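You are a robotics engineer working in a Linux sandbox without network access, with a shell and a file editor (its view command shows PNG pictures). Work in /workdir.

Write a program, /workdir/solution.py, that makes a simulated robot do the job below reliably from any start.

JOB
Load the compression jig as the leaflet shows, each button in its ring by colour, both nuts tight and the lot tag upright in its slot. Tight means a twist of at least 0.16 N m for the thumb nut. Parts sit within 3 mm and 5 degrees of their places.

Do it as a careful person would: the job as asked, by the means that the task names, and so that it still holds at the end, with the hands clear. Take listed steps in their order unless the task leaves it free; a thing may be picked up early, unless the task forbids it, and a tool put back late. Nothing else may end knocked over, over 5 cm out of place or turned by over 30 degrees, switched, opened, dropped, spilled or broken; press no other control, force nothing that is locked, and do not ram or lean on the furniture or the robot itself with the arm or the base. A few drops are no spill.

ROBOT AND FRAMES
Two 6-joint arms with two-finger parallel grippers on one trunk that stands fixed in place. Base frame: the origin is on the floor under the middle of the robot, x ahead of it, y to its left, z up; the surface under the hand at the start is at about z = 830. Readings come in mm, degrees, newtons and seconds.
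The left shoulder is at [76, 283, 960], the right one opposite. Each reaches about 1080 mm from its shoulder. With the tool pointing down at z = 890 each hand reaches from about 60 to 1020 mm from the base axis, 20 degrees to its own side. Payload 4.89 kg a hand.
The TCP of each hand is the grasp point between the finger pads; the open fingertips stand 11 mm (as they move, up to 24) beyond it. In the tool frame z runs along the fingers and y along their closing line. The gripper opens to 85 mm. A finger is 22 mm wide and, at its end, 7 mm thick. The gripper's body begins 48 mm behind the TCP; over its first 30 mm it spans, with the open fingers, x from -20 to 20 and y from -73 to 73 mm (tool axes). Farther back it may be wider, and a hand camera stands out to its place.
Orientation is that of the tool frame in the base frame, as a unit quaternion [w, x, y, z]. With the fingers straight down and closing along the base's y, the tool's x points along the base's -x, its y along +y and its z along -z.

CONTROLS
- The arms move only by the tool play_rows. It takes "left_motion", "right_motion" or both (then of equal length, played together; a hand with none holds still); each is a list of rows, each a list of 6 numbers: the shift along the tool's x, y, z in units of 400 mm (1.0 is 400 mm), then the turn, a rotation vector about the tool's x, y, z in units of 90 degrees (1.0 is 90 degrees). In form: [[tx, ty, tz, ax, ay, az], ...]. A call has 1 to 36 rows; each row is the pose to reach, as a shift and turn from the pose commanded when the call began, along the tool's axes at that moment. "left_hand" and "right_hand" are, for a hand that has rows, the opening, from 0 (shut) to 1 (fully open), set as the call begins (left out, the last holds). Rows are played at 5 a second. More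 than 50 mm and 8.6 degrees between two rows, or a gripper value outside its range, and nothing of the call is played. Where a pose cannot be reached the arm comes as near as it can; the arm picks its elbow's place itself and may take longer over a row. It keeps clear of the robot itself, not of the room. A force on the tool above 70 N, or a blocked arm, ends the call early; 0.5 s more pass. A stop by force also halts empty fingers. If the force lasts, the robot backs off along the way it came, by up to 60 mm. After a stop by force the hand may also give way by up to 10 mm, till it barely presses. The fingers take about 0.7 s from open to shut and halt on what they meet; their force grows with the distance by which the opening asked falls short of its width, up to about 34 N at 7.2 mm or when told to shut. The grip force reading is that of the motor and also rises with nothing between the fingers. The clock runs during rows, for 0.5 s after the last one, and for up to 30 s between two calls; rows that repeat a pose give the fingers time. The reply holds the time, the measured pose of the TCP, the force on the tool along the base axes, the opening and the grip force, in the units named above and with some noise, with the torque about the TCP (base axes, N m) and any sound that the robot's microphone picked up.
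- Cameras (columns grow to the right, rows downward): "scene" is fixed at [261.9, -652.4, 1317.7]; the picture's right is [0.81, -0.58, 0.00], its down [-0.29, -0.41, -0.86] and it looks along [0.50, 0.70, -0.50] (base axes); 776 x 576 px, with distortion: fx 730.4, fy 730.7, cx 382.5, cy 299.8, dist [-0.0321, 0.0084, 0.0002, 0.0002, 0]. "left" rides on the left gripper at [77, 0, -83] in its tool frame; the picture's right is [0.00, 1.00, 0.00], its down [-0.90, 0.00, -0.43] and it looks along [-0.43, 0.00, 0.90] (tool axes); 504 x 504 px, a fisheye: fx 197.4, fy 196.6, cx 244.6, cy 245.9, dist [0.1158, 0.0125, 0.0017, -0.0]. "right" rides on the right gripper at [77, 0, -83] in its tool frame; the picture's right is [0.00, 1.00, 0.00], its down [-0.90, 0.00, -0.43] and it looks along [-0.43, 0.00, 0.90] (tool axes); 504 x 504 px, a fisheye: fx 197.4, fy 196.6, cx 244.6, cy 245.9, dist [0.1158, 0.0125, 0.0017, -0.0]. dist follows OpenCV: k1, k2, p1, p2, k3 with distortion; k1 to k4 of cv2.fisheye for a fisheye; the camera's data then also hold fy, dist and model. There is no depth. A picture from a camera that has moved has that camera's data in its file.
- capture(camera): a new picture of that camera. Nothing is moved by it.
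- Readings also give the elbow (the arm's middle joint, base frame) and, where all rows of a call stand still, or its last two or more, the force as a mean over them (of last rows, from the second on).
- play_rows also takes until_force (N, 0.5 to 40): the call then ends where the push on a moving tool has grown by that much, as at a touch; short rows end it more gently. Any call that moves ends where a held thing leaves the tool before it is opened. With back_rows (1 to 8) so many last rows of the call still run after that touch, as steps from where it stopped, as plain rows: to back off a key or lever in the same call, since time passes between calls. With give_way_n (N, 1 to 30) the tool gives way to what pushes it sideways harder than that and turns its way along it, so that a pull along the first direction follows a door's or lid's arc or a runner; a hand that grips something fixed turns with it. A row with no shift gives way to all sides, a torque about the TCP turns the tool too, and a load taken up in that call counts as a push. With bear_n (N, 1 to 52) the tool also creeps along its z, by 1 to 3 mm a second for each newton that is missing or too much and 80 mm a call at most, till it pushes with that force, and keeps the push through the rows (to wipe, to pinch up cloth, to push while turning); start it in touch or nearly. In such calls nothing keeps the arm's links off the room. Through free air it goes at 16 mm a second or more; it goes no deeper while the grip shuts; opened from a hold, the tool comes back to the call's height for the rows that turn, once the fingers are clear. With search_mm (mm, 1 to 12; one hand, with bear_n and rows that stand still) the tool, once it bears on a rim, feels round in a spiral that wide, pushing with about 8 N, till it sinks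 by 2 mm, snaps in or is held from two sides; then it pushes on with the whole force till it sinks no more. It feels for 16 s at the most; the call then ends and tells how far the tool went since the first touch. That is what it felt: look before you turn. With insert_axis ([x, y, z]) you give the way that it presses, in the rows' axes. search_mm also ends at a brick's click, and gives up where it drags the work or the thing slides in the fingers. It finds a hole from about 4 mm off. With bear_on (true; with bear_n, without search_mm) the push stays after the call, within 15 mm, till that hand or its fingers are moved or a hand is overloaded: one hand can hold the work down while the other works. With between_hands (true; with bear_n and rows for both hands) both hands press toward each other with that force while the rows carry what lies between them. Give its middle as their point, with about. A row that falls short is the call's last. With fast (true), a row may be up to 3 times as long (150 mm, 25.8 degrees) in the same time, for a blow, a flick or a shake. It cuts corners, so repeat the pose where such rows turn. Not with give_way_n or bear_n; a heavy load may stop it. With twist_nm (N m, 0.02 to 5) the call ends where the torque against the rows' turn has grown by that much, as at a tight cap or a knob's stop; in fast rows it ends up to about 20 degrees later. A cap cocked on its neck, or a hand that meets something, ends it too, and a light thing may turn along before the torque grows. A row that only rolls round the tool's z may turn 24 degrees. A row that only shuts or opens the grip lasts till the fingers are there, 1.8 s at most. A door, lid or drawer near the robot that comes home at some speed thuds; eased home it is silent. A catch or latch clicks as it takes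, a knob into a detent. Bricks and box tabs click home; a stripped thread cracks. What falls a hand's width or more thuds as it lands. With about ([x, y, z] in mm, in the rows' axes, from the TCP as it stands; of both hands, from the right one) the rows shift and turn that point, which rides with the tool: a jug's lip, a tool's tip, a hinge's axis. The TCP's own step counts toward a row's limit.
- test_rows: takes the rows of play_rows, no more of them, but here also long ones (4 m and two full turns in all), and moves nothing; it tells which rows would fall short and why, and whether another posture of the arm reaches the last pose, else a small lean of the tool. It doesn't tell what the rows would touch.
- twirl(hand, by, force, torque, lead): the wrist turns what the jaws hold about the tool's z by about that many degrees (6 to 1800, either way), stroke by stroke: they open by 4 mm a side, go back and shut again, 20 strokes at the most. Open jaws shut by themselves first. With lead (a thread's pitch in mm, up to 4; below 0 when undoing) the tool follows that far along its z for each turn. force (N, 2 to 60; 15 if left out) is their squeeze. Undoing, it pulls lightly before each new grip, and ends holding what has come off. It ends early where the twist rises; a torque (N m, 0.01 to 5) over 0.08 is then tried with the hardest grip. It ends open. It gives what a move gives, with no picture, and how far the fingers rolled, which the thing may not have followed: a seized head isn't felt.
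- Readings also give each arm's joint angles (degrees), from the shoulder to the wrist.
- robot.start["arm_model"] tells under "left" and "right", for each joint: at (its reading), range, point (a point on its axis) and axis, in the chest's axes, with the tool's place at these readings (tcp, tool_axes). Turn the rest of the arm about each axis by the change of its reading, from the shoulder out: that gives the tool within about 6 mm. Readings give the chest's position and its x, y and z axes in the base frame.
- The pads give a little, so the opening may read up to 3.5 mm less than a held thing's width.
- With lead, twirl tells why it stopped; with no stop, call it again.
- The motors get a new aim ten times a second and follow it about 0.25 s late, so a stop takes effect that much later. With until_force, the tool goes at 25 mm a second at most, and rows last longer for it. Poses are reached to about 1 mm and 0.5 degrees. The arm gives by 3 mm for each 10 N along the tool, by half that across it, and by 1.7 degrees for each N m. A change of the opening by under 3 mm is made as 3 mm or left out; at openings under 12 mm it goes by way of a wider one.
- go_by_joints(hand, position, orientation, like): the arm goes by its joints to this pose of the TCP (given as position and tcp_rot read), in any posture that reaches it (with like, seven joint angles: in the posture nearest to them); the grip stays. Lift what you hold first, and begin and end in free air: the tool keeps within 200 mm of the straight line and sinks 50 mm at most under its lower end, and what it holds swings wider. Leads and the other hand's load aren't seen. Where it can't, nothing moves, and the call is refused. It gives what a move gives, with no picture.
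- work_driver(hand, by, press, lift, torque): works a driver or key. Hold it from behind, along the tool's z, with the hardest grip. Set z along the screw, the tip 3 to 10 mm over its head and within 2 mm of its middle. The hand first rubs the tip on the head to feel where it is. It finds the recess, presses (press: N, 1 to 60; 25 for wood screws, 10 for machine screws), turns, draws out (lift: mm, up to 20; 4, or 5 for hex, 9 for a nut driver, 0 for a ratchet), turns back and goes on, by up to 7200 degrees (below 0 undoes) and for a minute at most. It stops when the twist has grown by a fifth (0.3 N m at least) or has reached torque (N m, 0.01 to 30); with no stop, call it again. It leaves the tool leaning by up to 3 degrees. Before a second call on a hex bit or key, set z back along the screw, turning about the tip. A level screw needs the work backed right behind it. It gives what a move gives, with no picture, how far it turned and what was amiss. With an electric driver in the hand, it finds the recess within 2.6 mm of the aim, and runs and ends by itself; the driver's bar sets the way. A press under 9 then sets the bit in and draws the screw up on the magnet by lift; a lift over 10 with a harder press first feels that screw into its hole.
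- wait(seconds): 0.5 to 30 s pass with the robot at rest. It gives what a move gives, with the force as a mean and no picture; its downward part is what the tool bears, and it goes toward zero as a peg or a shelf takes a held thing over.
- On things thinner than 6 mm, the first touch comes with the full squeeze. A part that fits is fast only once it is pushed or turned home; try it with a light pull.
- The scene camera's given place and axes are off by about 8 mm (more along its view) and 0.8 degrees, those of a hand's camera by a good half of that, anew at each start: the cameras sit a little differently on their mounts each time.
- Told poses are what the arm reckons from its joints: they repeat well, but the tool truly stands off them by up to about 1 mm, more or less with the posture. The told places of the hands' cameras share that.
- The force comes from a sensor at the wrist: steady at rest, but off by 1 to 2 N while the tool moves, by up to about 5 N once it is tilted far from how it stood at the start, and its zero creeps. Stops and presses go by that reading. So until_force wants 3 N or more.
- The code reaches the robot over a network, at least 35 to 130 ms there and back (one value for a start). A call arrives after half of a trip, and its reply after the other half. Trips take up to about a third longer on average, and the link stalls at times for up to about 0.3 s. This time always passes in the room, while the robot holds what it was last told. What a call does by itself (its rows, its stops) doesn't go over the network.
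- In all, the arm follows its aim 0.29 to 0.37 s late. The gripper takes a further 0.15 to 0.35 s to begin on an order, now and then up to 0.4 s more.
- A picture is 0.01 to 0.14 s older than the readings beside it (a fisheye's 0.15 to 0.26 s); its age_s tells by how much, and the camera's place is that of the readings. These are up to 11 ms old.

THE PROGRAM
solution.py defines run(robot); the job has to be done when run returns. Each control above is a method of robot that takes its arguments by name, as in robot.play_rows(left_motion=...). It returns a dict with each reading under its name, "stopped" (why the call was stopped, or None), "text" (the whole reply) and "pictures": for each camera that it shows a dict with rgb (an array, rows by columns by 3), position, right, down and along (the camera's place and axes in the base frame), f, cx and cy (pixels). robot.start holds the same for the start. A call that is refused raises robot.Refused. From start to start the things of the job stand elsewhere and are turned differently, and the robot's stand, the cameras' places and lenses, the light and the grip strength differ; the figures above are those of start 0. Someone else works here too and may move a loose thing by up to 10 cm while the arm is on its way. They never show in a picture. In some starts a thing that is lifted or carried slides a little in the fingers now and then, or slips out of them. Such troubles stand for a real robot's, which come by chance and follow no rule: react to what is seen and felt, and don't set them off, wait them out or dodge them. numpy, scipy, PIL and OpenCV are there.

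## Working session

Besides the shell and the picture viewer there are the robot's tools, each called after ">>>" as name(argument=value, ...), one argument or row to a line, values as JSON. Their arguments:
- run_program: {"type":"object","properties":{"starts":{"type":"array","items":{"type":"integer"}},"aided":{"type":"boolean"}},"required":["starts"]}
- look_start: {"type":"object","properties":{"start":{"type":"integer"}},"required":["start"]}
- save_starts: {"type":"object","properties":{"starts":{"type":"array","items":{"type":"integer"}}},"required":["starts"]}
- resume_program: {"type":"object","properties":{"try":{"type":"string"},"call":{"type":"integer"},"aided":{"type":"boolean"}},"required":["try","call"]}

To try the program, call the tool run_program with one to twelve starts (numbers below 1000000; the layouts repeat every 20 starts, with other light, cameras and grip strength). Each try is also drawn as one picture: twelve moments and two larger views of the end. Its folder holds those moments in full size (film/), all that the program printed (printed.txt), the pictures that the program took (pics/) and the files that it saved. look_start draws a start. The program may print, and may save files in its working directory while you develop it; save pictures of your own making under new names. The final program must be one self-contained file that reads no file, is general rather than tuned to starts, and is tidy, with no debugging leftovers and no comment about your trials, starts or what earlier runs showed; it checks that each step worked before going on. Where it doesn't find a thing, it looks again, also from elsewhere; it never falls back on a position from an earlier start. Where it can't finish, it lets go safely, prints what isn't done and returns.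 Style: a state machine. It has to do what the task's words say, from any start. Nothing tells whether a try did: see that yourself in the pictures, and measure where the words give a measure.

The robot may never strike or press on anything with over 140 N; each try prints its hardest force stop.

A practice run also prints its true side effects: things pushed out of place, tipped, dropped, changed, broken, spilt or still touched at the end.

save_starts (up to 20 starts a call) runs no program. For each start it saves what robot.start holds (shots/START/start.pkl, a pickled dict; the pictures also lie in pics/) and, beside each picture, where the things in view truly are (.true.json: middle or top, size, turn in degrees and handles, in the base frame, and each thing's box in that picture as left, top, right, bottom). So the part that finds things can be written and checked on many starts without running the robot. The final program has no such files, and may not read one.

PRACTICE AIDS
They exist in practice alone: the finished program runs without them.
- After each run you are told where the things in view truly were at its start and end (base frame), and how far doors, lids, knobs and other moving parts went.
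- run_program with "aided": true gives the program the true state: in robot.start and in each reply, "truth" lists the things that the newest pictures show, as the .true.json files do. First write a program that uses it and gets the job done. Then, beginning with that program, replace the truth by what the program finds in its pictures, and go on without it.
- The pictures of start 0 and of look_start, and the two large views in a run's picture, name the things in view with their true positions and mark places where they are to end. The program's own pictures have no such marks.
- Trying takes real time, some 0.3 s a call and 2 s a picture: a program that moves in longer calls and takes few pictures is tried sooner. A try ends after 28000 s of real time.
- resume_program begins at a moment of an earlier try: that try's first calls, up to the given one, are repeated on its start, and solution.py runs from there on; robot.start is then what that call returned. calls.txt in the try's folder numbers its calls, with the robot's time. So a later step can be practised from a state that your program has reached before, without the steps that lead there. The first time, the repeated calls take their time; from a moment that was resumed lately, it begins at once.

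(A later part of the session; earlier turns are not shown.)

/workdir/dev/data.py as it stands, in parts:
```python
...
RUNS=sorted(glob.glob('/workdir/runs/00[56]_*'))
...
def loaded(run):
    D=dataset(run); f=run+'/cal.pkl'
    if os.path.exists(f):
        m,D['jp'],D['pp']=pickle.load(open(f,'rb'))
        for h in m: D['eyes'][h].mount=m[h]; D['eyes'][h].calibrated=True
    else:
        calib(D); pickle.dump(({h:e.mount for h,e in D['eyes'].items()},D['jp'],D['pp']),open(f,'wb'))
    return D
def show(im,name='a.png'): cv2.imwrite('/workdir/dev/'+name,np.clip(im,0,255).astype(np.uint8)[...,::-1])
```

View /workdir/dev/a.png

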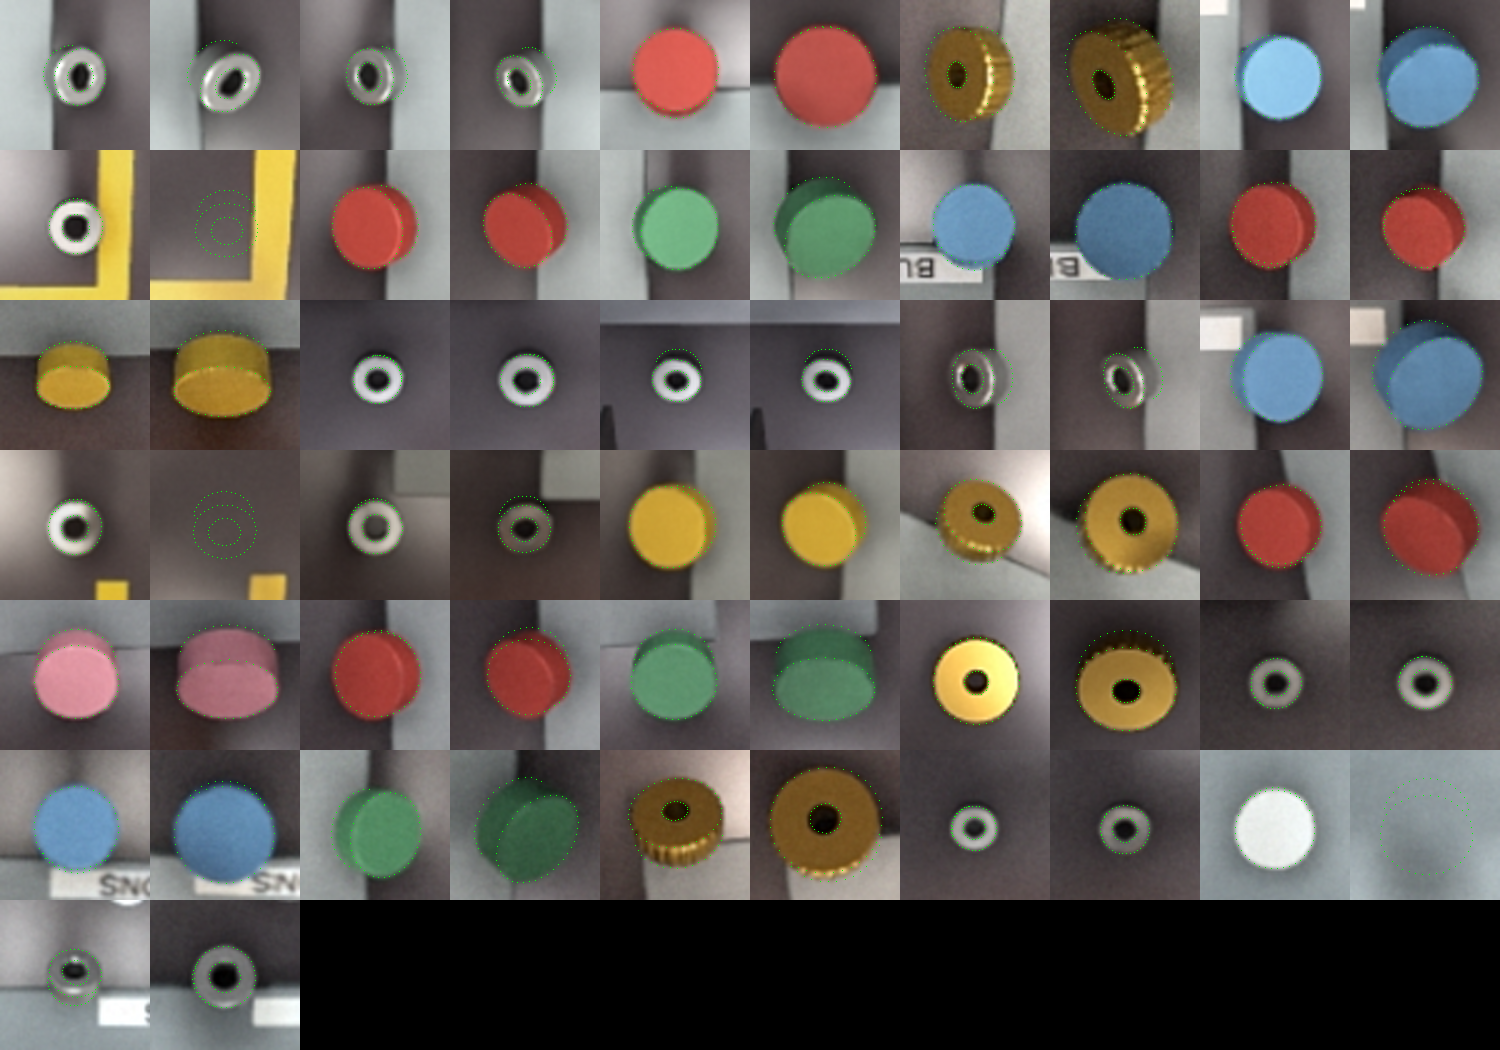

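```bash
cd /workdir; ls dev dev/src; cat dev/build.sh; cat dev/src/a_geometry.py dev/src/b_models.py
```

```text
dev:
a.png
base.py
build.sh
chk.py
collect1.py
data.py
g1.py
g2.py
leaf0.png
m0.png
m1.png
m2.png
m3.png
m4.png
s1.py
s2.py
sol.py
src
t1.py
t2.py
t3.py
t4.py
t5.py
t6.py
t7.py
v0.py

dev/src:
a_geometry.py
b_models.py
c_vision.py
d_find.py
e_round.py
#!/bin/bash
cd /workdir/dev; cat src/*.py > sol.py
"""Load the compression jig as its leaflet shows.

The program is a state machine (see Job). It surveys the bench with the hand
cameras, calibrates them on the engraved rings, and then takes each step of the
leaflet through FIND, PICK, CARRY, FIT and CHECK. Lengths are in mm and angles
in degrees, in the robot's base frame unless said otherwise.
"""
import functools
import itertools
from dataclasses import dataclass, field

import cv2
import numpy as np
from scipy.spatial.transform import Rotation

# Heights of the surfaces.
BENCH = 830.0
TRAY = BENCH + 8.0
BASE_TOP = BENCH + 18.0
SLOT_TOP = BENCH + 30.0
POST_TOP = BENCH + 71.0

# The jig, in its own frame: x along the rings, the slot at the (-x, -y) corner.
RING_PITCH = 36.0
RING_RADIUS = 15.85
POST_X = 66.0
SLOT_XY = (-62.0, -46.0)

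UP = np.array([0.0, 0.0, 1.0])


# ---------------------------------------------------------------- geometry

def unit(v):
    return v / (np.linalg.norm(v, axis=-1, keepdims=True) + 1e-12)


def turn(vector):
    """Rotation matrix of a rotation vector in degrees."""
    return Rotation.from_rotvec(np.asarray(vector, float), degrees=True).as_matrix()


def wrap(angle, period=360.0):
    return (angle + period / 2) % period - period / 2


def heading(angle):
    return np.array([np.cos(np.radians(angle)), np.sin(np.radians(angle)), 0.0])


def gap(a, b):
    """Distance of two points as seen from above."""
    return float(np.hypot(a[0] - b[0], a[1] - b[1]))


class Pose:
    """A rigid frame: rotation R and origin p."""

    def __init__(self, p=(0, 0, 0), R=np.eye(3)):
        self.p = np.array(p, float)
        self.R = np.array(R, float)

    @staticmethod
    def level(x, y, z, yaw=0.0):
        return Pose((x, y, z), turn(UP * yaw))

    @staticmethod
    def downward(x, y, z, yaw=0.0):
        """The tool pointing down; at yaw 0 its camera is on the robot's side."""
        return Pose((x, y, z), turn(UP * yaw) @ np.diag([-1.0, 1.0, -1.0]))

    def __matmul__(self, other):
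        return Pose(self.R @ other.p + self.p, self.R @ other.R)

    def inverse(self):
        return Pose(-self.R.T @ self.p, self.R.T)

    def apply(self, points):
        return np.asarray(points, float) @ self.R.T + self.p

    def local(self, points):
        return (np.asarray(points, float) - self.p) @ self.R

    def shifted(self, by):
        return Pose(self.p + by, self.R)

    def at_height(self, z):
        return Pose((self.p[0], self.p[1], z), self.R)

    def nudged(self, twist):
        """Shifted by twist[:3] and turned about its own origin by twist[3:]."""
        return Pose(self.p + twist[:3], turn(twist[3:]) @ self.R)

    def twist_to(self, other):
        rotation = Rotation.from_matrix(other.R @ self.R.T)
        return np.r_[other.p - self.p, rotation.as_rotvec(degrees=True)]

    @property
    def yaw(self):
        return float(np.degrees(np.arctan2(-self.R[0, 1], self.R[1, 1])))

    @property
    def tilt(self):
        return float(np.degrees(np.arccos(min(1.0, abs(self.R[2, 2])))))


# ------------------------------------------------------------- part models

class Outline:
    """Points on a part's visible edges, in a frame at the middle of its top.

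    A point with a non-zero facing shows only to a camera on that side. Line
    points lie on a thin dark line, all others on a step of colour.
    """

    def __init__(self, points, tangents, line=False, weight=1.0, facing=0.0):
        self.points = np.asarray(points, float)
        self.tangents = np.broadcast_to(tangents, self.points.shape)
        self.facing = np.broadcast_to(facing, self.points.shape)
        self.line = np.broadcast_to(line, len(self.points))
        self.weight = np.broadcast_to(weight, len(self.points))

    def __add__(self, other):
        names = ("points", "tangents", "line", "weight", "facing")
        return Outline(*(np.concatenate([getattr(self, n), getattr(other, n)]) for n in names))


def circle(radius, count, x=0.0, z=0.0, one_sided=False, **style):
    angles = (np.arange(count) + 0.5) * 2 * np.pi / count
    outward = np.c_[np.cos(angles), np.sin(angles), np.zeros(count)]
    return Outline(radius * outward + (x, 0, z), np.cross(UP, outward),
                   facing=outward * one_sided, **style)


def polyline(corners, spacing, **style):
    points, tangents = [], []
    corners = np.asarray(corners, float)
    for a, b in zip(corners[:-1], corners[1:]):
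        count = max(1, round(np.linalg.norm(b - a) / spacing))
        points.append(a + (np.arange(count)[:, None] + 0.5) / count * (b - a))
        tangents.append(np.tile(unit(b - a), (count, 1)))
    return Outline(np.concatenate(points), np.concatenate(tangents), **style)


def rectangle(half_x, half_y, spacing, middle=(0, 0, 0), **style):
    signs = np.array([(-1, -1, 0), (1, -1, 0), (1, 1, 0), (-1, 1, 0), (-1, -1, 0)])
    return polyline(signs * (half_x, half_y, 0) + middle, spacing, **style)


@dataclass(frozen=True)
class Kind:
    """A kind of part. The fingers close on its width; its rim is the depth of that."""
    name: str
    length: float
    width: float
    height: float
    rim: float
    bore: float = 0.0
    outline: Outline = field(default=None, compare=False)

    @property
    def round(self):
        return self.length == self.width


def round_kind(name, diameter, height, rim, bore=0.0):
    radius = diameter / 2 - 0.2
    outline = circle(radius, 40) + circle(radius, 40, z=-rim, one_sided=True, weight=0.4)
    if bore:
        outline += circle(bore / 2, 24)
    return Kind(name, diameter, diameter, height, rim, bore, outline)


RINGS = (circle(RING_RADIUS, 40, x=-RING_PITCH, line=True) + circle(RING_RADIUS, 40, line=True)
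         + circle(RING_RADIUS, 40, x=RING_PITCH, line=True))
BASE_EDGE = rectangle(89.2, 54.3, 5, weight=0.25)
SLOT_EDGE = rectangle(18.8, 3.2, 3, (*SLOT_XY, SLOT_TOP - BASE_TOP), weight=0.25)
PLATEN_EDGE = (rectangle(79.5, 24.6, 5, weight=0.25)
               + circle(5.0, 16, x=-POST_X, weight=0.5) + circle(5.0, 16, x=POST_X, weight=0.5))

JIG = Kind("jig", 180, 110, 18, 18, outline=RINGS + BASE_EDGE)
PLATEN = Kind("platen", 160, 50, 8, 8, outline=RINGS + PLATEN_EDGE)
SPACER = round_kind("spacer", 20, 9.4, 9.4, bore=10.0)
BUTTON = round_kind("button", 29, 12.5, 12.5)
NUT = round_kind("thumb nut", 30, 16, 10.5, bore=8.2)
TAG = Kind("lot tag", 36, 2, 42, 42)
```

```bash
cd /workdir; cat dev/src/c_vision.py dev/src/d_find.py
```

```text
# ---------------------------------------------------------------- pictures

def finger_reach(opening):
    """How far the fingertips stand beyond the TCP at this opening."""
    return float(np.interp(opening, (0, 8, 20, 27, 36, 45, 60, 85),
                           (23.6, 24.0, 23.9, 23.5, 22.7, 21.4, 18.4, 10.5)))


def told_camera(picture):
    axes = np.array([picture["right"], picture["down"], picture["along"]], float).T
    return Pose(picture["position"], Rotation.from_matrix(axes).as_matrix())


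def sample(image, pixels, mode=cv2.INTER_LINEAR):
    """The image's values at pixels, an array of shape (rows, columns, 2)."""
    return cv2.remap(image, pixels.astype(np.float32), None, mode, borderMode=cv2.BORDER_REPLICATE)


def edge_field(image, softness):
    """Edge directions as doubled angles, of length near 1 on any clear edge."""
    smooth = cv2.GaussianBlur(image, (0, 0), 0.7)
    gx = cv2.Sobel(smooth, cv2.CV_32F, 1, 0) / 8
    gy = cv2.Sobel(smooth, cv2.CV_32F, 0, 1) / 8
    doubled = np.dstack([(gx * gx - gy * gy).mean(2), 2 * (gx * gy).mean(2)])
    size = np.linalg.norm(doubled, axis=2, keepdims=True) + 1e-6
    return doubled / size * np.sqrt(size) / (np.sqrt(size) + softness)


class Eye:
    """A hand camera: where it is told to sit on the tool, and where it does."""

    def __init__(self, tool, picture):
        self.told_mount = tool.inverse() @ told_camera(picture)
        self.mount = self.told_mount
        self.calibrated = False


class View:
    """One picture of a hand camera."""

    def __init__(self, eye, picture, position, opening):
        self.eye = eye
        self.opening = opening
        self.tool = Pose(position, told_camera(picture).R @ eye.told_mount.R.T)
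        self.image = np.asarray(picture["rgb"], np.float32)
        self.focal = np.array([picture["f"], picture["fy"]], float)
        self.centre = np.array([picture["cx"], picture["cy"]], float)
        self.lens = np.r_[np.asarray(picture["dist"], float)[::-1], 1.0]
        self.covers = []

    def edges(self):
        return edge_field(self.image, 4.0)

    @property
    def camera(self):
        return self.tool @ self.eye.mount

    def project(self, points):
        q = self.camera.local(points)
        radius = np.hypot(q[..., 0], q[..., 1]) + 1e-9
        angle = np.arctan2(radius, q[..., 2])
        scale = angle * np.polyval(self.lens, angle ** 2) / radius
        return q[..., :2] * scale[..., None] * self.focal + self.centre

    def cover(self, pose, kind):
        """Note a part whose top hides what lies under it."""
        self.covers.append((pose, kind.length / 2 + 3, kind.width / 2 + 3))

    def shows(self, points):
        """Which points are in the picture, clear of the gripper and the covers."""
        points = np.asarray(points, float)
        seen = unit(self.camera.local(points))[..., 2] > np.cos(np.radians(63))
        eye = self.eye.mount.p
        ray = self.tool.local(points) - eye
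        run = np.maximum(-ray[..., 0], 1e-6)
        front = eye + ray * np.minimum((eye[0] - 13) / run, 1)[..., None]
        back = eye + ray * np.minimum((eye[0] + 12) / run, 1)[..., None]
        free = (front[..., 0] > 13.01) | (front[..., 2] > finger_reach(self.opening) + 2)
        between = (np.maximum(abs(front[..., 1]), abs(back[..., 1])) < self.opening / 2 - 0.5)
        seen &= free | (between & (front[..., 2] > -22))
        for pose, half_x, half_y in self.covers:
            eye, q = pose.local(self.camera.p), pose.local(points)
            hit = eye + (q - eye) * (eye[2] / (eye[2] - q[..., 2]))[..., None]
            seen &= (q[..., 2] > -1) | (abs(hit[..., 0]) > half_x) | (abs(hit[..., 1]) > half_y)
        return seen

    def colours(self, points):
        return sample(self.image, self.project(points)[None])[0]

    def plan(self, grid):
        """The picture as seen from straight above, on a grid of level points."""
        return sample(self.image, self.project(grid), cv2.INTER_CUBIC)

    def draw(self, outline, pose):
        """The outline's visible points: their indices, pixels and normals."""
        points = pose.apply(outline.points)
        facing = ((outline.facing @ pose.R.T) * (self.camera.p - points)).sum(1)
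        index = np.flatnonzero(self.shows(points) & (facing >= 0))
        pixels = self.project(points[index])
        along = unit(self.project(points[index] + 0.1 * outline.tangents[index] @ pose.R.T) - pixels)
        return index, pixels, np.c_[along[:, 1], -along[:, 0]]

    def match(self, outline, pose, shifts):
        """How well the outline lies on edges, for each of these shifts of its pose."""
        index, pixels, normals = self.draw(outline, pose)
        if len(index) < 12:
            return np.zeros(len(shifts))
        moved = self.project(pose.p + shifts) - self.project(pose.p)
        field = sample(self.edges, moved[:, None] + pixels)
        doubled = np.c_[normals[:, 0] ** 2 - normals[:, 1] ** 2, 2 * normals[:, 0] * normals[:, 1]]
        weight = outline.weight[index]
        return np.einsum("spk,pk->s", field, doubled * weight[:, None]) / weight.sum()

    def trace(self, outline, pose, reach):
        """Find the edge within reach pixels of each visible point of the outline."""
        index, pixels, normals = self.draw(outline, pose)
        if not len(index):
            return Marks(self, index, pixels, normals, np.zeros(0))
        offsets = np.arange(-reach - 1.75, reach + 1.76, 0.25)
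        across = pixels[:, None] + offsets[None, :, None] * normals[:, None]
        aside = 0.7 * np.c_[-normals[:, 1], normals[:, 0]][:, None]
        profile = sum(sample(self.image, across + k * aside, cv2.INTER_CUBIC) for k in (-1, 0, 1)) / 3
        grey = profile.mean(2)
        before, after = grey[:, :-12], grey[:, 12:]
        dip = (before + after) / 2 - grey[:, 6:-6] - 0.3 * abs(before - after)
        step = np.sqrt(((profile[:, 9:-3] - profile[:, 3:-9]) ** 2).mean(2))
        response = np.where(outline.line[index, None], dip, step)
        offsets = offsets[6:-6]
        peak = (response[:, 1:-1] >= response[:, :-2]) & (response[:, 1:-1] >= response[:, 2:])
        nearness = 1 / (1 + (offsets[1:-1] / reach) ** 2)
        best = (response[:, 1:-1] * peak * nearness).argmax(1)
        rows = np.arange(len(index))
        a, b, c = (response[rows, best + k] for k in range(3))
        offset = offsets[best + 1] + 0.25 * np.clip((a - c) / (2 * (a - 2 * b + c) - 1e-9), -1, 1)
        strength = np.where(peak[rows, best] & (b > 4), b / (abs(b) + 10), 0.0)
        return Marks(self, index, pixels + offset[:, None] * normals, normals, strength)


@dataclass
class Marks:
    """Where one view shows the edges of an outline."""
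    view: View
    index: np.ndarray
    pixels: np.ndarray
    normals: np.ndarray
    strength: np.ndarray

    def misses(self, points):
        return ((self.view.project(points) - self.pixels) * self.normals).sum(1)


LOOSE = 50.0
LEVEL_PLAY = np.array([LOOSE, LOOSE, 0.01, 0.01, 0.01, LOOSE])
EDGE_NOISE = 0.4


def align(views, outline, pose, play, reaches=(3, 2, 1.5, 1.5), prior=None, eye=None):
    """Move the pose until the outline lies on the edges in all views.

    play is how far each of its six freedoms may stray from the prior pose.
    With an eye, that camera's mount is adjusted along with it.
    """
    prior = prior or pose
    for reach in reaches:
        traced = [view.trace(outline, pose, reach) for view in views]
        for _ in range(3):
            stiffness = np.r_[1 / np.asarray(play, float) ** 2, np.full(6, 1e12)]
            strayed = np.r_[prior.twist_to(pose), np.zeros(6)]
            if eye:
                stiffness[6:] = 1 / np.array([8, 8, 8, 0.8, 0.8, 0.8]) ** 2
                strayed[6:] = eye.told_mount.twist_to(eye.mount)
            matrix, pull = np.diag(stiffness), -stiffness * strayed
            for marks in traced:
                points = pose.apply(outline.points[marks.index])
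                miss = marks.misses(points)
                slope = np.stack([marks.misses(points + 0.01 * e) - miss for e in np.eye(3)], 1) / 0.01
                spin = np.radians(np.cross(points - pose.p, slope))
                swing = np.radians(np.cross(points - marks.view.camera.p, slope))
                axes = marks.view.tool.R
                jacobian = np.hstack([slope, spin, -slope @ axes, -swing @ axes])
                weight = marks.strength * outline.weight[marks.index] / EDGE_NOISE ** 2
                weight = weight / (1 + (miss / (0.3 * reach)) ** 2)
                matrix += jacobian.T @ (jacobian * weight[:, None])
                pull -= jacobian.T @ (miss * weight)
            change = np.linalg.solve(matrix, pull)
            pose = pose.nudged(change[:6])
            if eye:
                eye.mount = eye.mount.nudged(change[6:])
    return pose


def support(views, outline, pose, within=0.8):
    """The share of the outline's visible points that lie on an edge."""
    found = visible = 0.0
    for view in views:
        marks = view.trace(outline, pose, 2)
        close = abs(marks.misses(pose.apply(outline.points[marks.index]))) < within
        found += outline.weight[marks.index] @ (close & (marks.strength > 0))
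        visible += outline.weight[marks.index].sum()
    return found / max(visible, 0.15 * outline.weight.sum() * len(views), 1e-9)


def level_grid(middle, half_x, half_y, z, spacing=1.0):
    """Points on a level plane; x grows along the columns, y along the rows."""
    x, y = np.meshgrid(middle[0] + np.arange(-half_x, half_x + 0.01, spacing),
                       middle[1] + np.arange(-half_y, half_y + 0.01, spacing))
    return np.dstack([x, y, np.full_like(x, z)])


def peaks(response, least, apart):
    """Rows and columns of the local maxima, the highest first."""
    top = cv2.dilate(response, np.ones((2 * apart + 1, 2 * apart + 1), np.uint8))
    places = np.argwhere((response >= top) & (response > least))
    return places[np.argsort(-response[places[:, 0], places[:, 1]])]


def annulus(radius, blur):
    """A ring-shaped kernel of sum 1, and the angle of each of its cells."""
    y, x = np.mgrid[-20:21, -20:21]
    ring = np.exp(-0.5 * ((np.hypot(x, y) - radius) / blur) ** 2)
    return (ring / ring.sum()).astype(np.float32), np.arctan2(y, x).astype(np.float32)


# ---------------------------------------------------------- finding things

def ring_rows(view, near=None):
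    """Level poses at the middle of each row of three engraved rings, the clearest first."""
    kernel = annulus(RING_RADIUS, 0.9)[0] - annulus(RING_RADIUS - 4, 1.5)[0]
    rows = []
    for z in BASE_TOP + np.array([3, -8, 14, 25]):
        grid = level_grid(view.camera.p, 260, 300, z) if near is None else level_grid(near, 95, 95, z)
        grey = view.plan(grid).mean(2)
        dip = cv2.GaussianBlur(grey, (0, 0), 2.5) - cv2.GaussianBlur(grey, (0, 0), 0.8)
        dip = np.tanh(dip / 3) * view.shows(grid)
        response = cv2.filter2D(dip.astype(np.float32), -1, kernel)
        places = tuple(peaks(response, 0.22, 8)[:40].T)
        rings, clarity = grid[places], response[places]
        for m, middle in enumerate(rings):
            around = np.flatnonzero(abs(np.linalg.norm(rings - middle, axis=1) - RING_PITCH) < 3)
            for a, b in itertools.combinations(around, 2):
                if gap((rings[a] + rings[b]) / 2, middle) < 1.6:
                    along = rings[b] - rings[a]
                    pose = Pose.level(*rings[[a, b, m]].mean(0), np.degrees(np.arctan2(along[1], along[0])))
                    rows.append((clarity[[a, b, m]].min(), pose))
    distinct = []
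    for _, pose in sorted(rows, key=lambda row: -row[0]):
        if all(gap(pose.p, other.p) > 25 for other in distinct):
            distinct.append(pose)
    return distinct


def face_slot(view, pose):
    """The jig's pose, turned half round if that brings the slot onto the dark block."""
    block = level_grid(SLOT_XY, 18, 4, 6, 2).reshape(-1, 3)
    options = (pose, pose @ Pose.level(0, 0, 0, 180))
    if not all(view.shows(option.apply(block)).all() for option in options):
        return None
    shade = [np.median(view.colours(option.apply(block))) for option in options]
    return options[int(np.argmin(shade))] if min(shade) < 0.75 * max(shade) else None


def ringed_parts(view):
    """The jig and platens that a view shows, as (certainty, kind, pose)."""
    found = []
    for row in ring_rows(view):
        pose = align([view], RINGS, row, (LOOSE, LOOSE, 10, 0.01, 0.01, LOOSE), (2, 1.5))
        options = []
        for kind, edge in ((JIG, BASE_EDGE), (PLATEN, PLATEN_EDGE)):
            fitted = align([view], kind.outline, pose, (LOOSE, LOOSE, 10, 0.5, 0.5, LOOSE), (2, 1.5))
            options.append((min(support([view], edge, fitted), support([view], RINGS, fitted)), kind, fitted))
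        certainty, kind, pose = max(options, key=lambda option: option[0])
        if kind is JIG:
            pose = face_slot(view, pose)
        if pose and certainty > 0.5 and abs(pose.p[2] - BASE_TOP) < 30:
            found.append((certainty, kind, pose))
    return found


def calibrate(views, kind, pose):
    """Fit a hand camera's mount to its views of a ringed part; gives the part's pose."""
    eye = views[0].eye
    eye.mount = eye.told_mount
    matched = []
    for view in views:
        rows = [row for row in ring_rows(view, pose.p) if gap(row.p, pose.p) < 25]
        if rows:
            row = Pose.level(*rows[0].p, pose.yaw + wrap(rows[0].yaw - pose.yaw, 180))
            matched.append((view, align([view], RINGS, row, (LOOSE, LOOSE, 10, 0.01, 0.01, LOOSE))))
    if len(matched) < 3:
        return None

    # Each view alone puts the part elsewhere; a shift of the camera explains that.
    matrix = np.vstack([np.hstack([np.eye(3)[:, :2], -view.tool.R]) for view, _ in matched])
    target = np.concatenate([seen.p - UP * pose.p[2] for _, seen in matched])
    x, y, *shift = np.linalg.lstsq(matrix, target, rcond=None)[0]
    eye.mount = eye.mount.shifted(shift)
    pose = Pose.level(x, y, pose.p[2], np.median([seen.yaw - pose.yaw for _, seen in matched]) + pose.yaw)
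    pose = align(views, RINGS, pose, LEVEL_PLAY, (3, 2), eye=eye)
    pose = align(views, kind.outline, pose, LEVEL_PLAY, (2, 1.5, 1.5), eye=eye)
    eye.calibrated = support(views, RINGS, pose, within=0.5) > 0.6
    return pose if eye.calibrated else None
```

```bash
cd /workdir; cat dev/src/e_round.py dev/data.py dev/base.py dev/collect1.py dev/t7.py
```

```text
def resting_poses(kind, near, floors):
    """Ways for a round part to lie with its middle over a point: flat or leaning."""
    poses = [Pose.level(*near[:2], floor + kind.height) for floor in floors]
    for lean in (20, 32, 44):
        sin, cos = np.sin(np.radians(lean)), np.cos(np.radians(lean))
        middle = np.array([*near[:2], floors[0] + kind.width / 2 * sin + kind.rim / 2 * cos])
        for direction in range(0, 360, 30):
            R = turn(heading(direction) * lean)
            poses.append(Pose(middle + R[:, 2] * kind.rim / 2, R))
    return poses


def locate_round(views, kind, near, within=10.0, floors=(BENCH, TRAY)):
    """The best-fitting pose of a round part near a point, and how well it fits."""
    shifts = level_grid((0, 0), within, within, 0).reshape(-1, 3)
    guesses = []
    for pose in resting_poses(kind, near, floors):
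        scores = sum(view.match(kind.outline, pose, shifts) for view in views)
        guesses.append((scores.max(), pose.shifted(shifts[scores.argmax()])))
    flat, leaning = guesses[:len(floors)], guesses[len(floors):]
    tried = sorted(flat, key=lambda g: -g[0])[:1] + sorted(leaning, key=lambda g: -g[0])[:3]
    fits = []
    for _, guess in tried:
        play = (LOOSE, LOOSE, 2, 8, 8, 0.01) if guess.tilt else (LOOSE, LOOSE, 1, 0.01, 0.01, 0.01)
        pose = align(views, kind.outline, guess, play, (2, 1.5, 1.5))
        score = np.mean([view.match(kind.outline, pose, np.zeros((1, 3))) for view in views])
        fits.append((score + 0.03 * (guess.tilt == 0), pose))
    return max(fits, key=lambda fit: fit[0])[::-1]


def middle_of(kind, pose):
    """The middle of the part of it that the fingers close on."""
    return pose.apply((0, 0, -kind.rim / 2))


def face_colour(views, kind, pose):
    """The median colour of a round part's top face."""
    radius = (kind.width + kind.bore) / 4
    points = pose.apply(circle(radius, 24).points)
    return np.median(np.vstack([view.colours(points) for view in views]), axis=0)


import pickle, glob, time, sys
from sol import *
np.set_printoptions(precision=2,suppress=True,linewidth=200)
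def qR(q): return Rotation.from_quat([q[1],q[2],q[3],q[0]]).as_matrix()
def dataset(run):
    D=pickle.load(open(run+'/log.pkl','rb')); s=D['start']
    eyes={h:Eye(Pose(s[h+'_position'],qR(s[h+'_tcp_rot'])),s['pictures'][h]) for h in('left','right')}
    for e in D['log']: e['view']=View(eyes[e['hand']],e['pic'],e['read'][e['hand']+'_position'],e['read'][e['hand']+'_grip_width'])
    D['eyes']=eyes
    D['views']=lambda tag,h=None:[e['view'] for e in D['log'] if e['tag']==tag and h in(None,e['hand'])]
    D['jig']=[t for t in D['T'] if t['name']=='compression jig'][0]
    D['platens']=sorted([t for t in D['T'] if t['name']=='platen'],key=lambda t:t['centre'][0])
    return D
def calib(D):
    j,p=D['jig'],D['platens'][0]
    D['jp']=calibrate(D['views']('jig'),JIG,Pose.level(*j['centre'][:2],848,j['yaw']))
    D['pp']=calibrate(D['views']('platen'),PLATEN,Pose.level(*p['centre'][:2],854,p['yaw']))
RUNS=sorted(glob.glob('/workdir/runs/00[56]_*'))

import os
def loaded(run):
    D=dataset(run); f=run+'/cal.pkl'
    if os.path.exists(f):
        m,D['jp'],D['pp']=pickle.load(open(f,'rb'))
        for h in m: D['eyes'][h].mount=m[h]; D['eyes'][h].calibrated=True
    else:
        calib(D); pickle.dump(({h:e.mount for h,e in D['eyes'].items()},D['jp'],D['pp']),open(f,'wb'))
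    return D
def show(im,name='a.png'): cv2.imwrite('/workdir/dev/'+name,np.clip(im,0,255).astype(np.uint8)[...,::-1])
import numpy as np, time, pickle, os, sys
from scipy.spatial.transform import Rotation as Rot

def quat_R(q):
    return Rot.from_quat([q[1], q[2], q[3], q[0]]).as_matrix()
def down(yaw=0.0):
    return Rot.from_euler('z', yaw, degrees=True).as_matrix() @ np.diag([-1.0, 1.0, -1.0])
class Arm:
    def __init__(s, robot, name):
        s.robot, s.name = robot, name
        s.update(robot.start)
    def update(s, r):
        s.r = r
        s.p = np.array(r[s.name + '_position'], float)
        s.R = quat_R(r[s.name + '_tcp_rot'])
    def rows(s, p, R, step=40, astep=8):
        d = s.R.T @ (np.array(p, float) - s.p)
        w = Rot.from_matrix(s.R.T @ R).as_rotvec(degrees=True)
        n = int(max(1, np.ceil(np.linalg.norm(d) / step), np.ceil(np.linalg.norm(w) / astep)))
        return [list(d * k / n / 400) + list(w * k / n / 90) for k in range(1, n + 1)]
    def go(s, p, R=None, hand=None, step=40, hold=0, **kw):
        rows = s.rows(p, s.R if R is None else R, step)
        rows += [rows[-1]] * hold
        a = {s.name + '_motion': rows}
        if hand is not None: a[s.name + '_hand'] = hand
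        t = time.time()
        r = s.robot.play_rows(**a, **kw)
        s.update(r)
        print('go', s.name, np.round(p, 1), '->', s.p, 'F', r[s.name + '_contact_force'], 'w', r[s.name + '_grip_width'], r['stopped'], 't', r['t'], 'real %.1f' % (time.time() - t), list(r.get('pictures', {})))
        return r
import numpy as np, time, pickle, os, sys
from scipy.spatial.transform import Rotation as Rot

def quat_R(q):
    return Rot.from_quat([q[1], q[2], q[3], q[0]]).as_matrix()
def down(yaw=0.0):
    return Rot.from_euler('z', yaw, degrees=True).as_matrix() @ np.diag([-1.0, 1.0, -1.0])
class Arm:
    def __init__(s, robot, name):
        s.robot, s.name = robot, name
        s.update(robot.start)
    def update(s, r):
        s.r = r
        s.p = np.array(r[s.name + '_position'], float)
        s.R = quat_R(r[s.name + '_tcp_rot'])
    def rows(s, p, R, step=40, astep=8):
        d = s.R.T @ (np.array(p, float) - s.p)
        w = Rot.from_matrix(s.R.T @ R).as_rotvec(degrees=True)
        n = int(max(1, np.ceil(np.linalg.norm(d) / step), np.ceil(np.linalg.norm(w) / astep)))
        return [list(d * k / n / 400) + list(w * k / n / 90) for k in range(1, n + 1)]
    def go(s, p, R=None, hand=None, step=40, hold=0, **kw):
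        rows = s.rows(p, s.R if R is None else R, step)
        rows += [rows[-1]] * hold
        a = {s.name + '_motion': rows}
        if hand is not None: a[s.name + '_hand'] = hand
        t = time.time()
        r = s.robot.play_rows(**a, **kw)
        s.update(r)
        if r['stopped'] or np.linalg.norm(s.p - p) > 3: print('go', s.name, np.round(p, 1), s.p, r['stopped'])
        return r

def run(robot):
    A = {h: Arm(robot, h) for h in ('left', 'right')}
    import json
    st = int(os.getcwd().split('start')[-1]) % 20
    T = []
    for c in ['scene', 'left', 'right']:
        for t in json.load(open(f'/workdir/shots/{st}/pics/000_{c}.true.json'))['things']:
            if not any(u['name'] == t['name'] and u['centre'] == t['centre'] for u in T): T.append(t)
    log = []
    def cap(h, tag):
        r = robot.capture(camera=h)
        log.append(dict(hand=h, tag=tag, pic=r['pictures'][h], truth=r.get('truth'), read={k: v for k, v in A[h].r.items() if k.startswith(h)} if h in A else None))
    def reach(h, p):
        return np.hypot(p[0] - 60, p[1] - (420 if h == 'left' else -420))
    L, R = A['left'], A['right']
    R.go([480, -350, 1080], down(0))
    for p in ([520, 420, 1040], [760, 420, 1040], [760, 130, 1040], [520, 130, 1040]):
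        L.go(p, down(0), hold=2); cap('left', 'survey')
    jig = [t for t in T if t['name'] == 'compression jig'][0]
    c = np.array(jig['centre'])
    for d, z, y in (((0, 0), 940, 0), ((0, 0), 940, 85), ((0, 0), 940, 0), ((0, 0), 940, -85), ((-50, 50), 990, 0), ((20, -20), 925, 0)):
        L.go([c[0] + d[0], c[1] + d[1], z], down(y), hold=2); cap('left', 'jig')
    def close(h, t, i):
        a = A[h]; c = np.array(t['centre'])
        pa = np.array([c[0] + 50, c[1], 935])
        pa[0] = min(pa[0], 880)
        if reach(h, pa) > 885: pa[0] = c[0]
        a.go([a.p[0], a.p[1], max(a.p[2], 940)], down(0))
        a.go(pa, down(0), hold=2, hand=0.55); cap(h, ('A', i))
        near = np.hypot(*(c - jig['centre'])[:2]) < 150 or t['name'] in ('lot tag', 'platen')
        a.go([c[0], c[1], 920 if near else 885], down(0), hold=2); cap(h, ('B', i))
        a.go([c[0], c[1], 940], down(0))
    for i, t in enumerate(T):
        if t['name'] in ('steel spacer', 'test button'): close('left', t, i)
    L.go([480, 350, 1080], down(0))
    for p in ([520, -420, 1040], [740, -420, 1040], [740, -130, 1040], [520, -130, 1040]):
        R.go(p, down(0), hold=2); cap('right', 'survey')
    pl = sorted([t for t in T if t['name'] == 'platen'], key=lambda t: t['centre'][0])
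    c = np.array(pl[0]['centre'])
    for d, z, y in (((0, 0), 940, 0), ((0, 0), 940, 85), ((0, 0), 940, 0), ((0, 0), 940, -85), ((-50, -50), 990, 0), ((60, 0), 925, 0)):
        R.go([c[0] + d[0], c[1] + d[1], z], down(y), hold=2); cap('right', 'platen')
    for i, t in enumerate(T):
        if t['name'] in ('thumb nut', 'lot tag'): close('right', t, i)
    R.go([480, -350, 1080], down(0))
    r = robot.capture(camera='scene')
    pickle.dump(dict(log=log, T=T, start={k: v for k, v in robot.start.items()}, scene=r['pictures']['scene']), open('log.pkl', 'wb'))
from data import *
K={'steel spacer':SPACER,'test button':BUTTON,'thumb nut':NUT}
rng=np.random.default_rng(0); rows=[]; ims=[]
for run in RUNS:
    D=loaded(run); names=iter('pink white blue red yellow green'.split())
    for i,t in enumerate(D['T']):
        if t['name'] not in K: continue
        k=K[t['name']]; vs=D['views'](('A',i))+D['views'](('B',i))
        tr=[e['truth'] for e in D['log'] if e['tag']==('A',i)][0]
        t=min([u for u in tr if u['name']==t['name']],key=lambda u:gap(u['centre'],t['centre']))
        if gap(vs[1].tool.p,t['centre'])>40: continue
        near=t['centre']+rng.uniform(-6,6,3); t0=time.time()
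        p,s=locate_round(vs,k,near); dt=time.time()-t0
        others=[locate_round(vs,o,near)[1] for o in K.values() if o is not k]
        err=p.apply((0,0,-k.height/2))-t['centre']
        free=align(vs,k.outline,p,(50,50,50,.01,.01,.01)); one=align(vs[1:],k.outline,p,(50,50,50,.01,.01,.01))
        rows.append((k.name,s,*others,*err,p.tilt,t['tilt'],free.p[2]-p.p[2],one.p[2]-p.p[2]))
        if t['tilt'] or p.tilt>1 or s<.5 or abs(err).max()>2:
            print(run[-7:],k.name,'s %.2f'%s,np.array(others),'err',err,'tilt %.0f/%d'%(p.tilt,t['tilt']))
            for v in vs:
                u=v.project(np.array(t['centre'])).round().astype(int); im=cv2.resize(v.image[u[1]-30:u[1]+30,u[0]-30:u[0]+30],(150,150),interpolation=cv2.INTER_CUBIC)
                for q in v.draw(k.outline,p)[1]: cv2.circle(im,tuple(((q-u+30.5)*2.5-.5).round().astype(int)),0,(0,255,0))
                ims.append(im)
print('t',dt)
for n in('spacer','button','thumb nut'):
    a=np.array([r[1:] for r in rows if r[0]==n and r[8]==0]); print(n,len(a),'\n  mean',a.mean(0),'\n  std ',a.std(0),'\n  min ',a.min(0),'\n  max ',a.max(0))
ims+=[0*ims[0]]*(-len(ims)%10); show(np.vstack([np.hstack(ims[i:i+10]) for i in range(0,len(ims),10)]))
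```

View /workdir/start0/pics/000_scene.png

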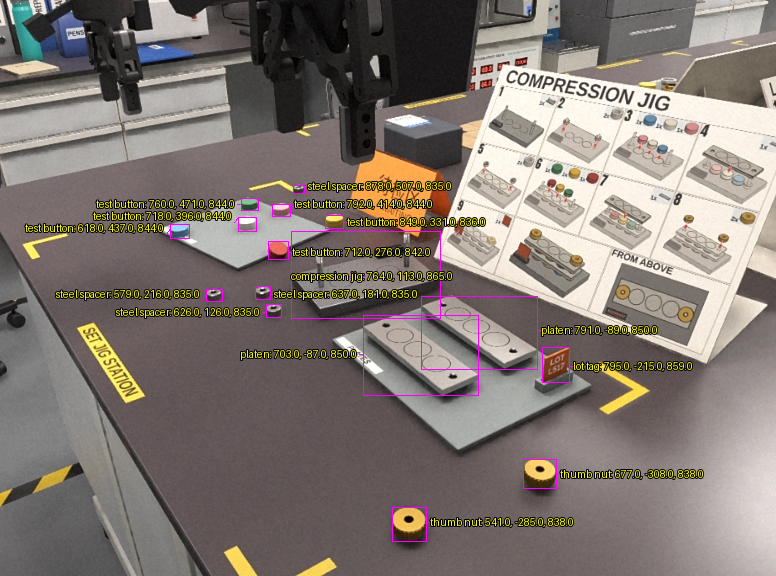

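```bash
cd /workdir/dev; cat > t8.py <<'EOF'
from data import *
D=loaded(RUNS[int(sys.argv[1])]); print(RUNS[int(sys.argv[1])])
vs=D['views']('survey')
show(np.vstack([np.hstack([cv2.resize(v.image,(400,400),interpolation=cv2.INTER_AREA) for v in vs[i:i+4]]) for i in (0,4)]))
for t in D['T']: print(t['name'],t['centre'],t['yaw'],t['tilt'])
EOF
python t8.py 3
```

```text
/workdir/runs/006_start10
compression jig [780.0, 100.0, 865.0] -90.0 0
steel spacer [844.0, 234.0, 843.0] -99.0 0
steel spacer [873.0, 48.0, 835.0] -77.0 0
test button [864.0, 350.0, 844.0] -179.0 0
test button [751.0, 395.0, 844.0] 75.0 0
test button [688.0, 442.0, 841.0] 148.0 25
platen [722.0, -117.0, 850.0] -92.0 0
steel spacer [700.0, 207.0, 835.0] 2.0 0
steel spacer [624.0, 102.0, 835.0] 44.0 0
test button [799.0, 224.0, 842.0] 30.0 29
test button [892.0, 275.0, 842.0] 49.0 25
test button [858.0, 483.0, 836.0] -153.0 0
platen [810.0, -121.0, 850.0] -92.0 0
lot tag [813.0, -246.0, 859.0] -2.0 0
thumb nut [591.0, -263.0, 838.0] -63.0 0
thumb nut [873.0, -326.0, 838.0] 123.0 0
```

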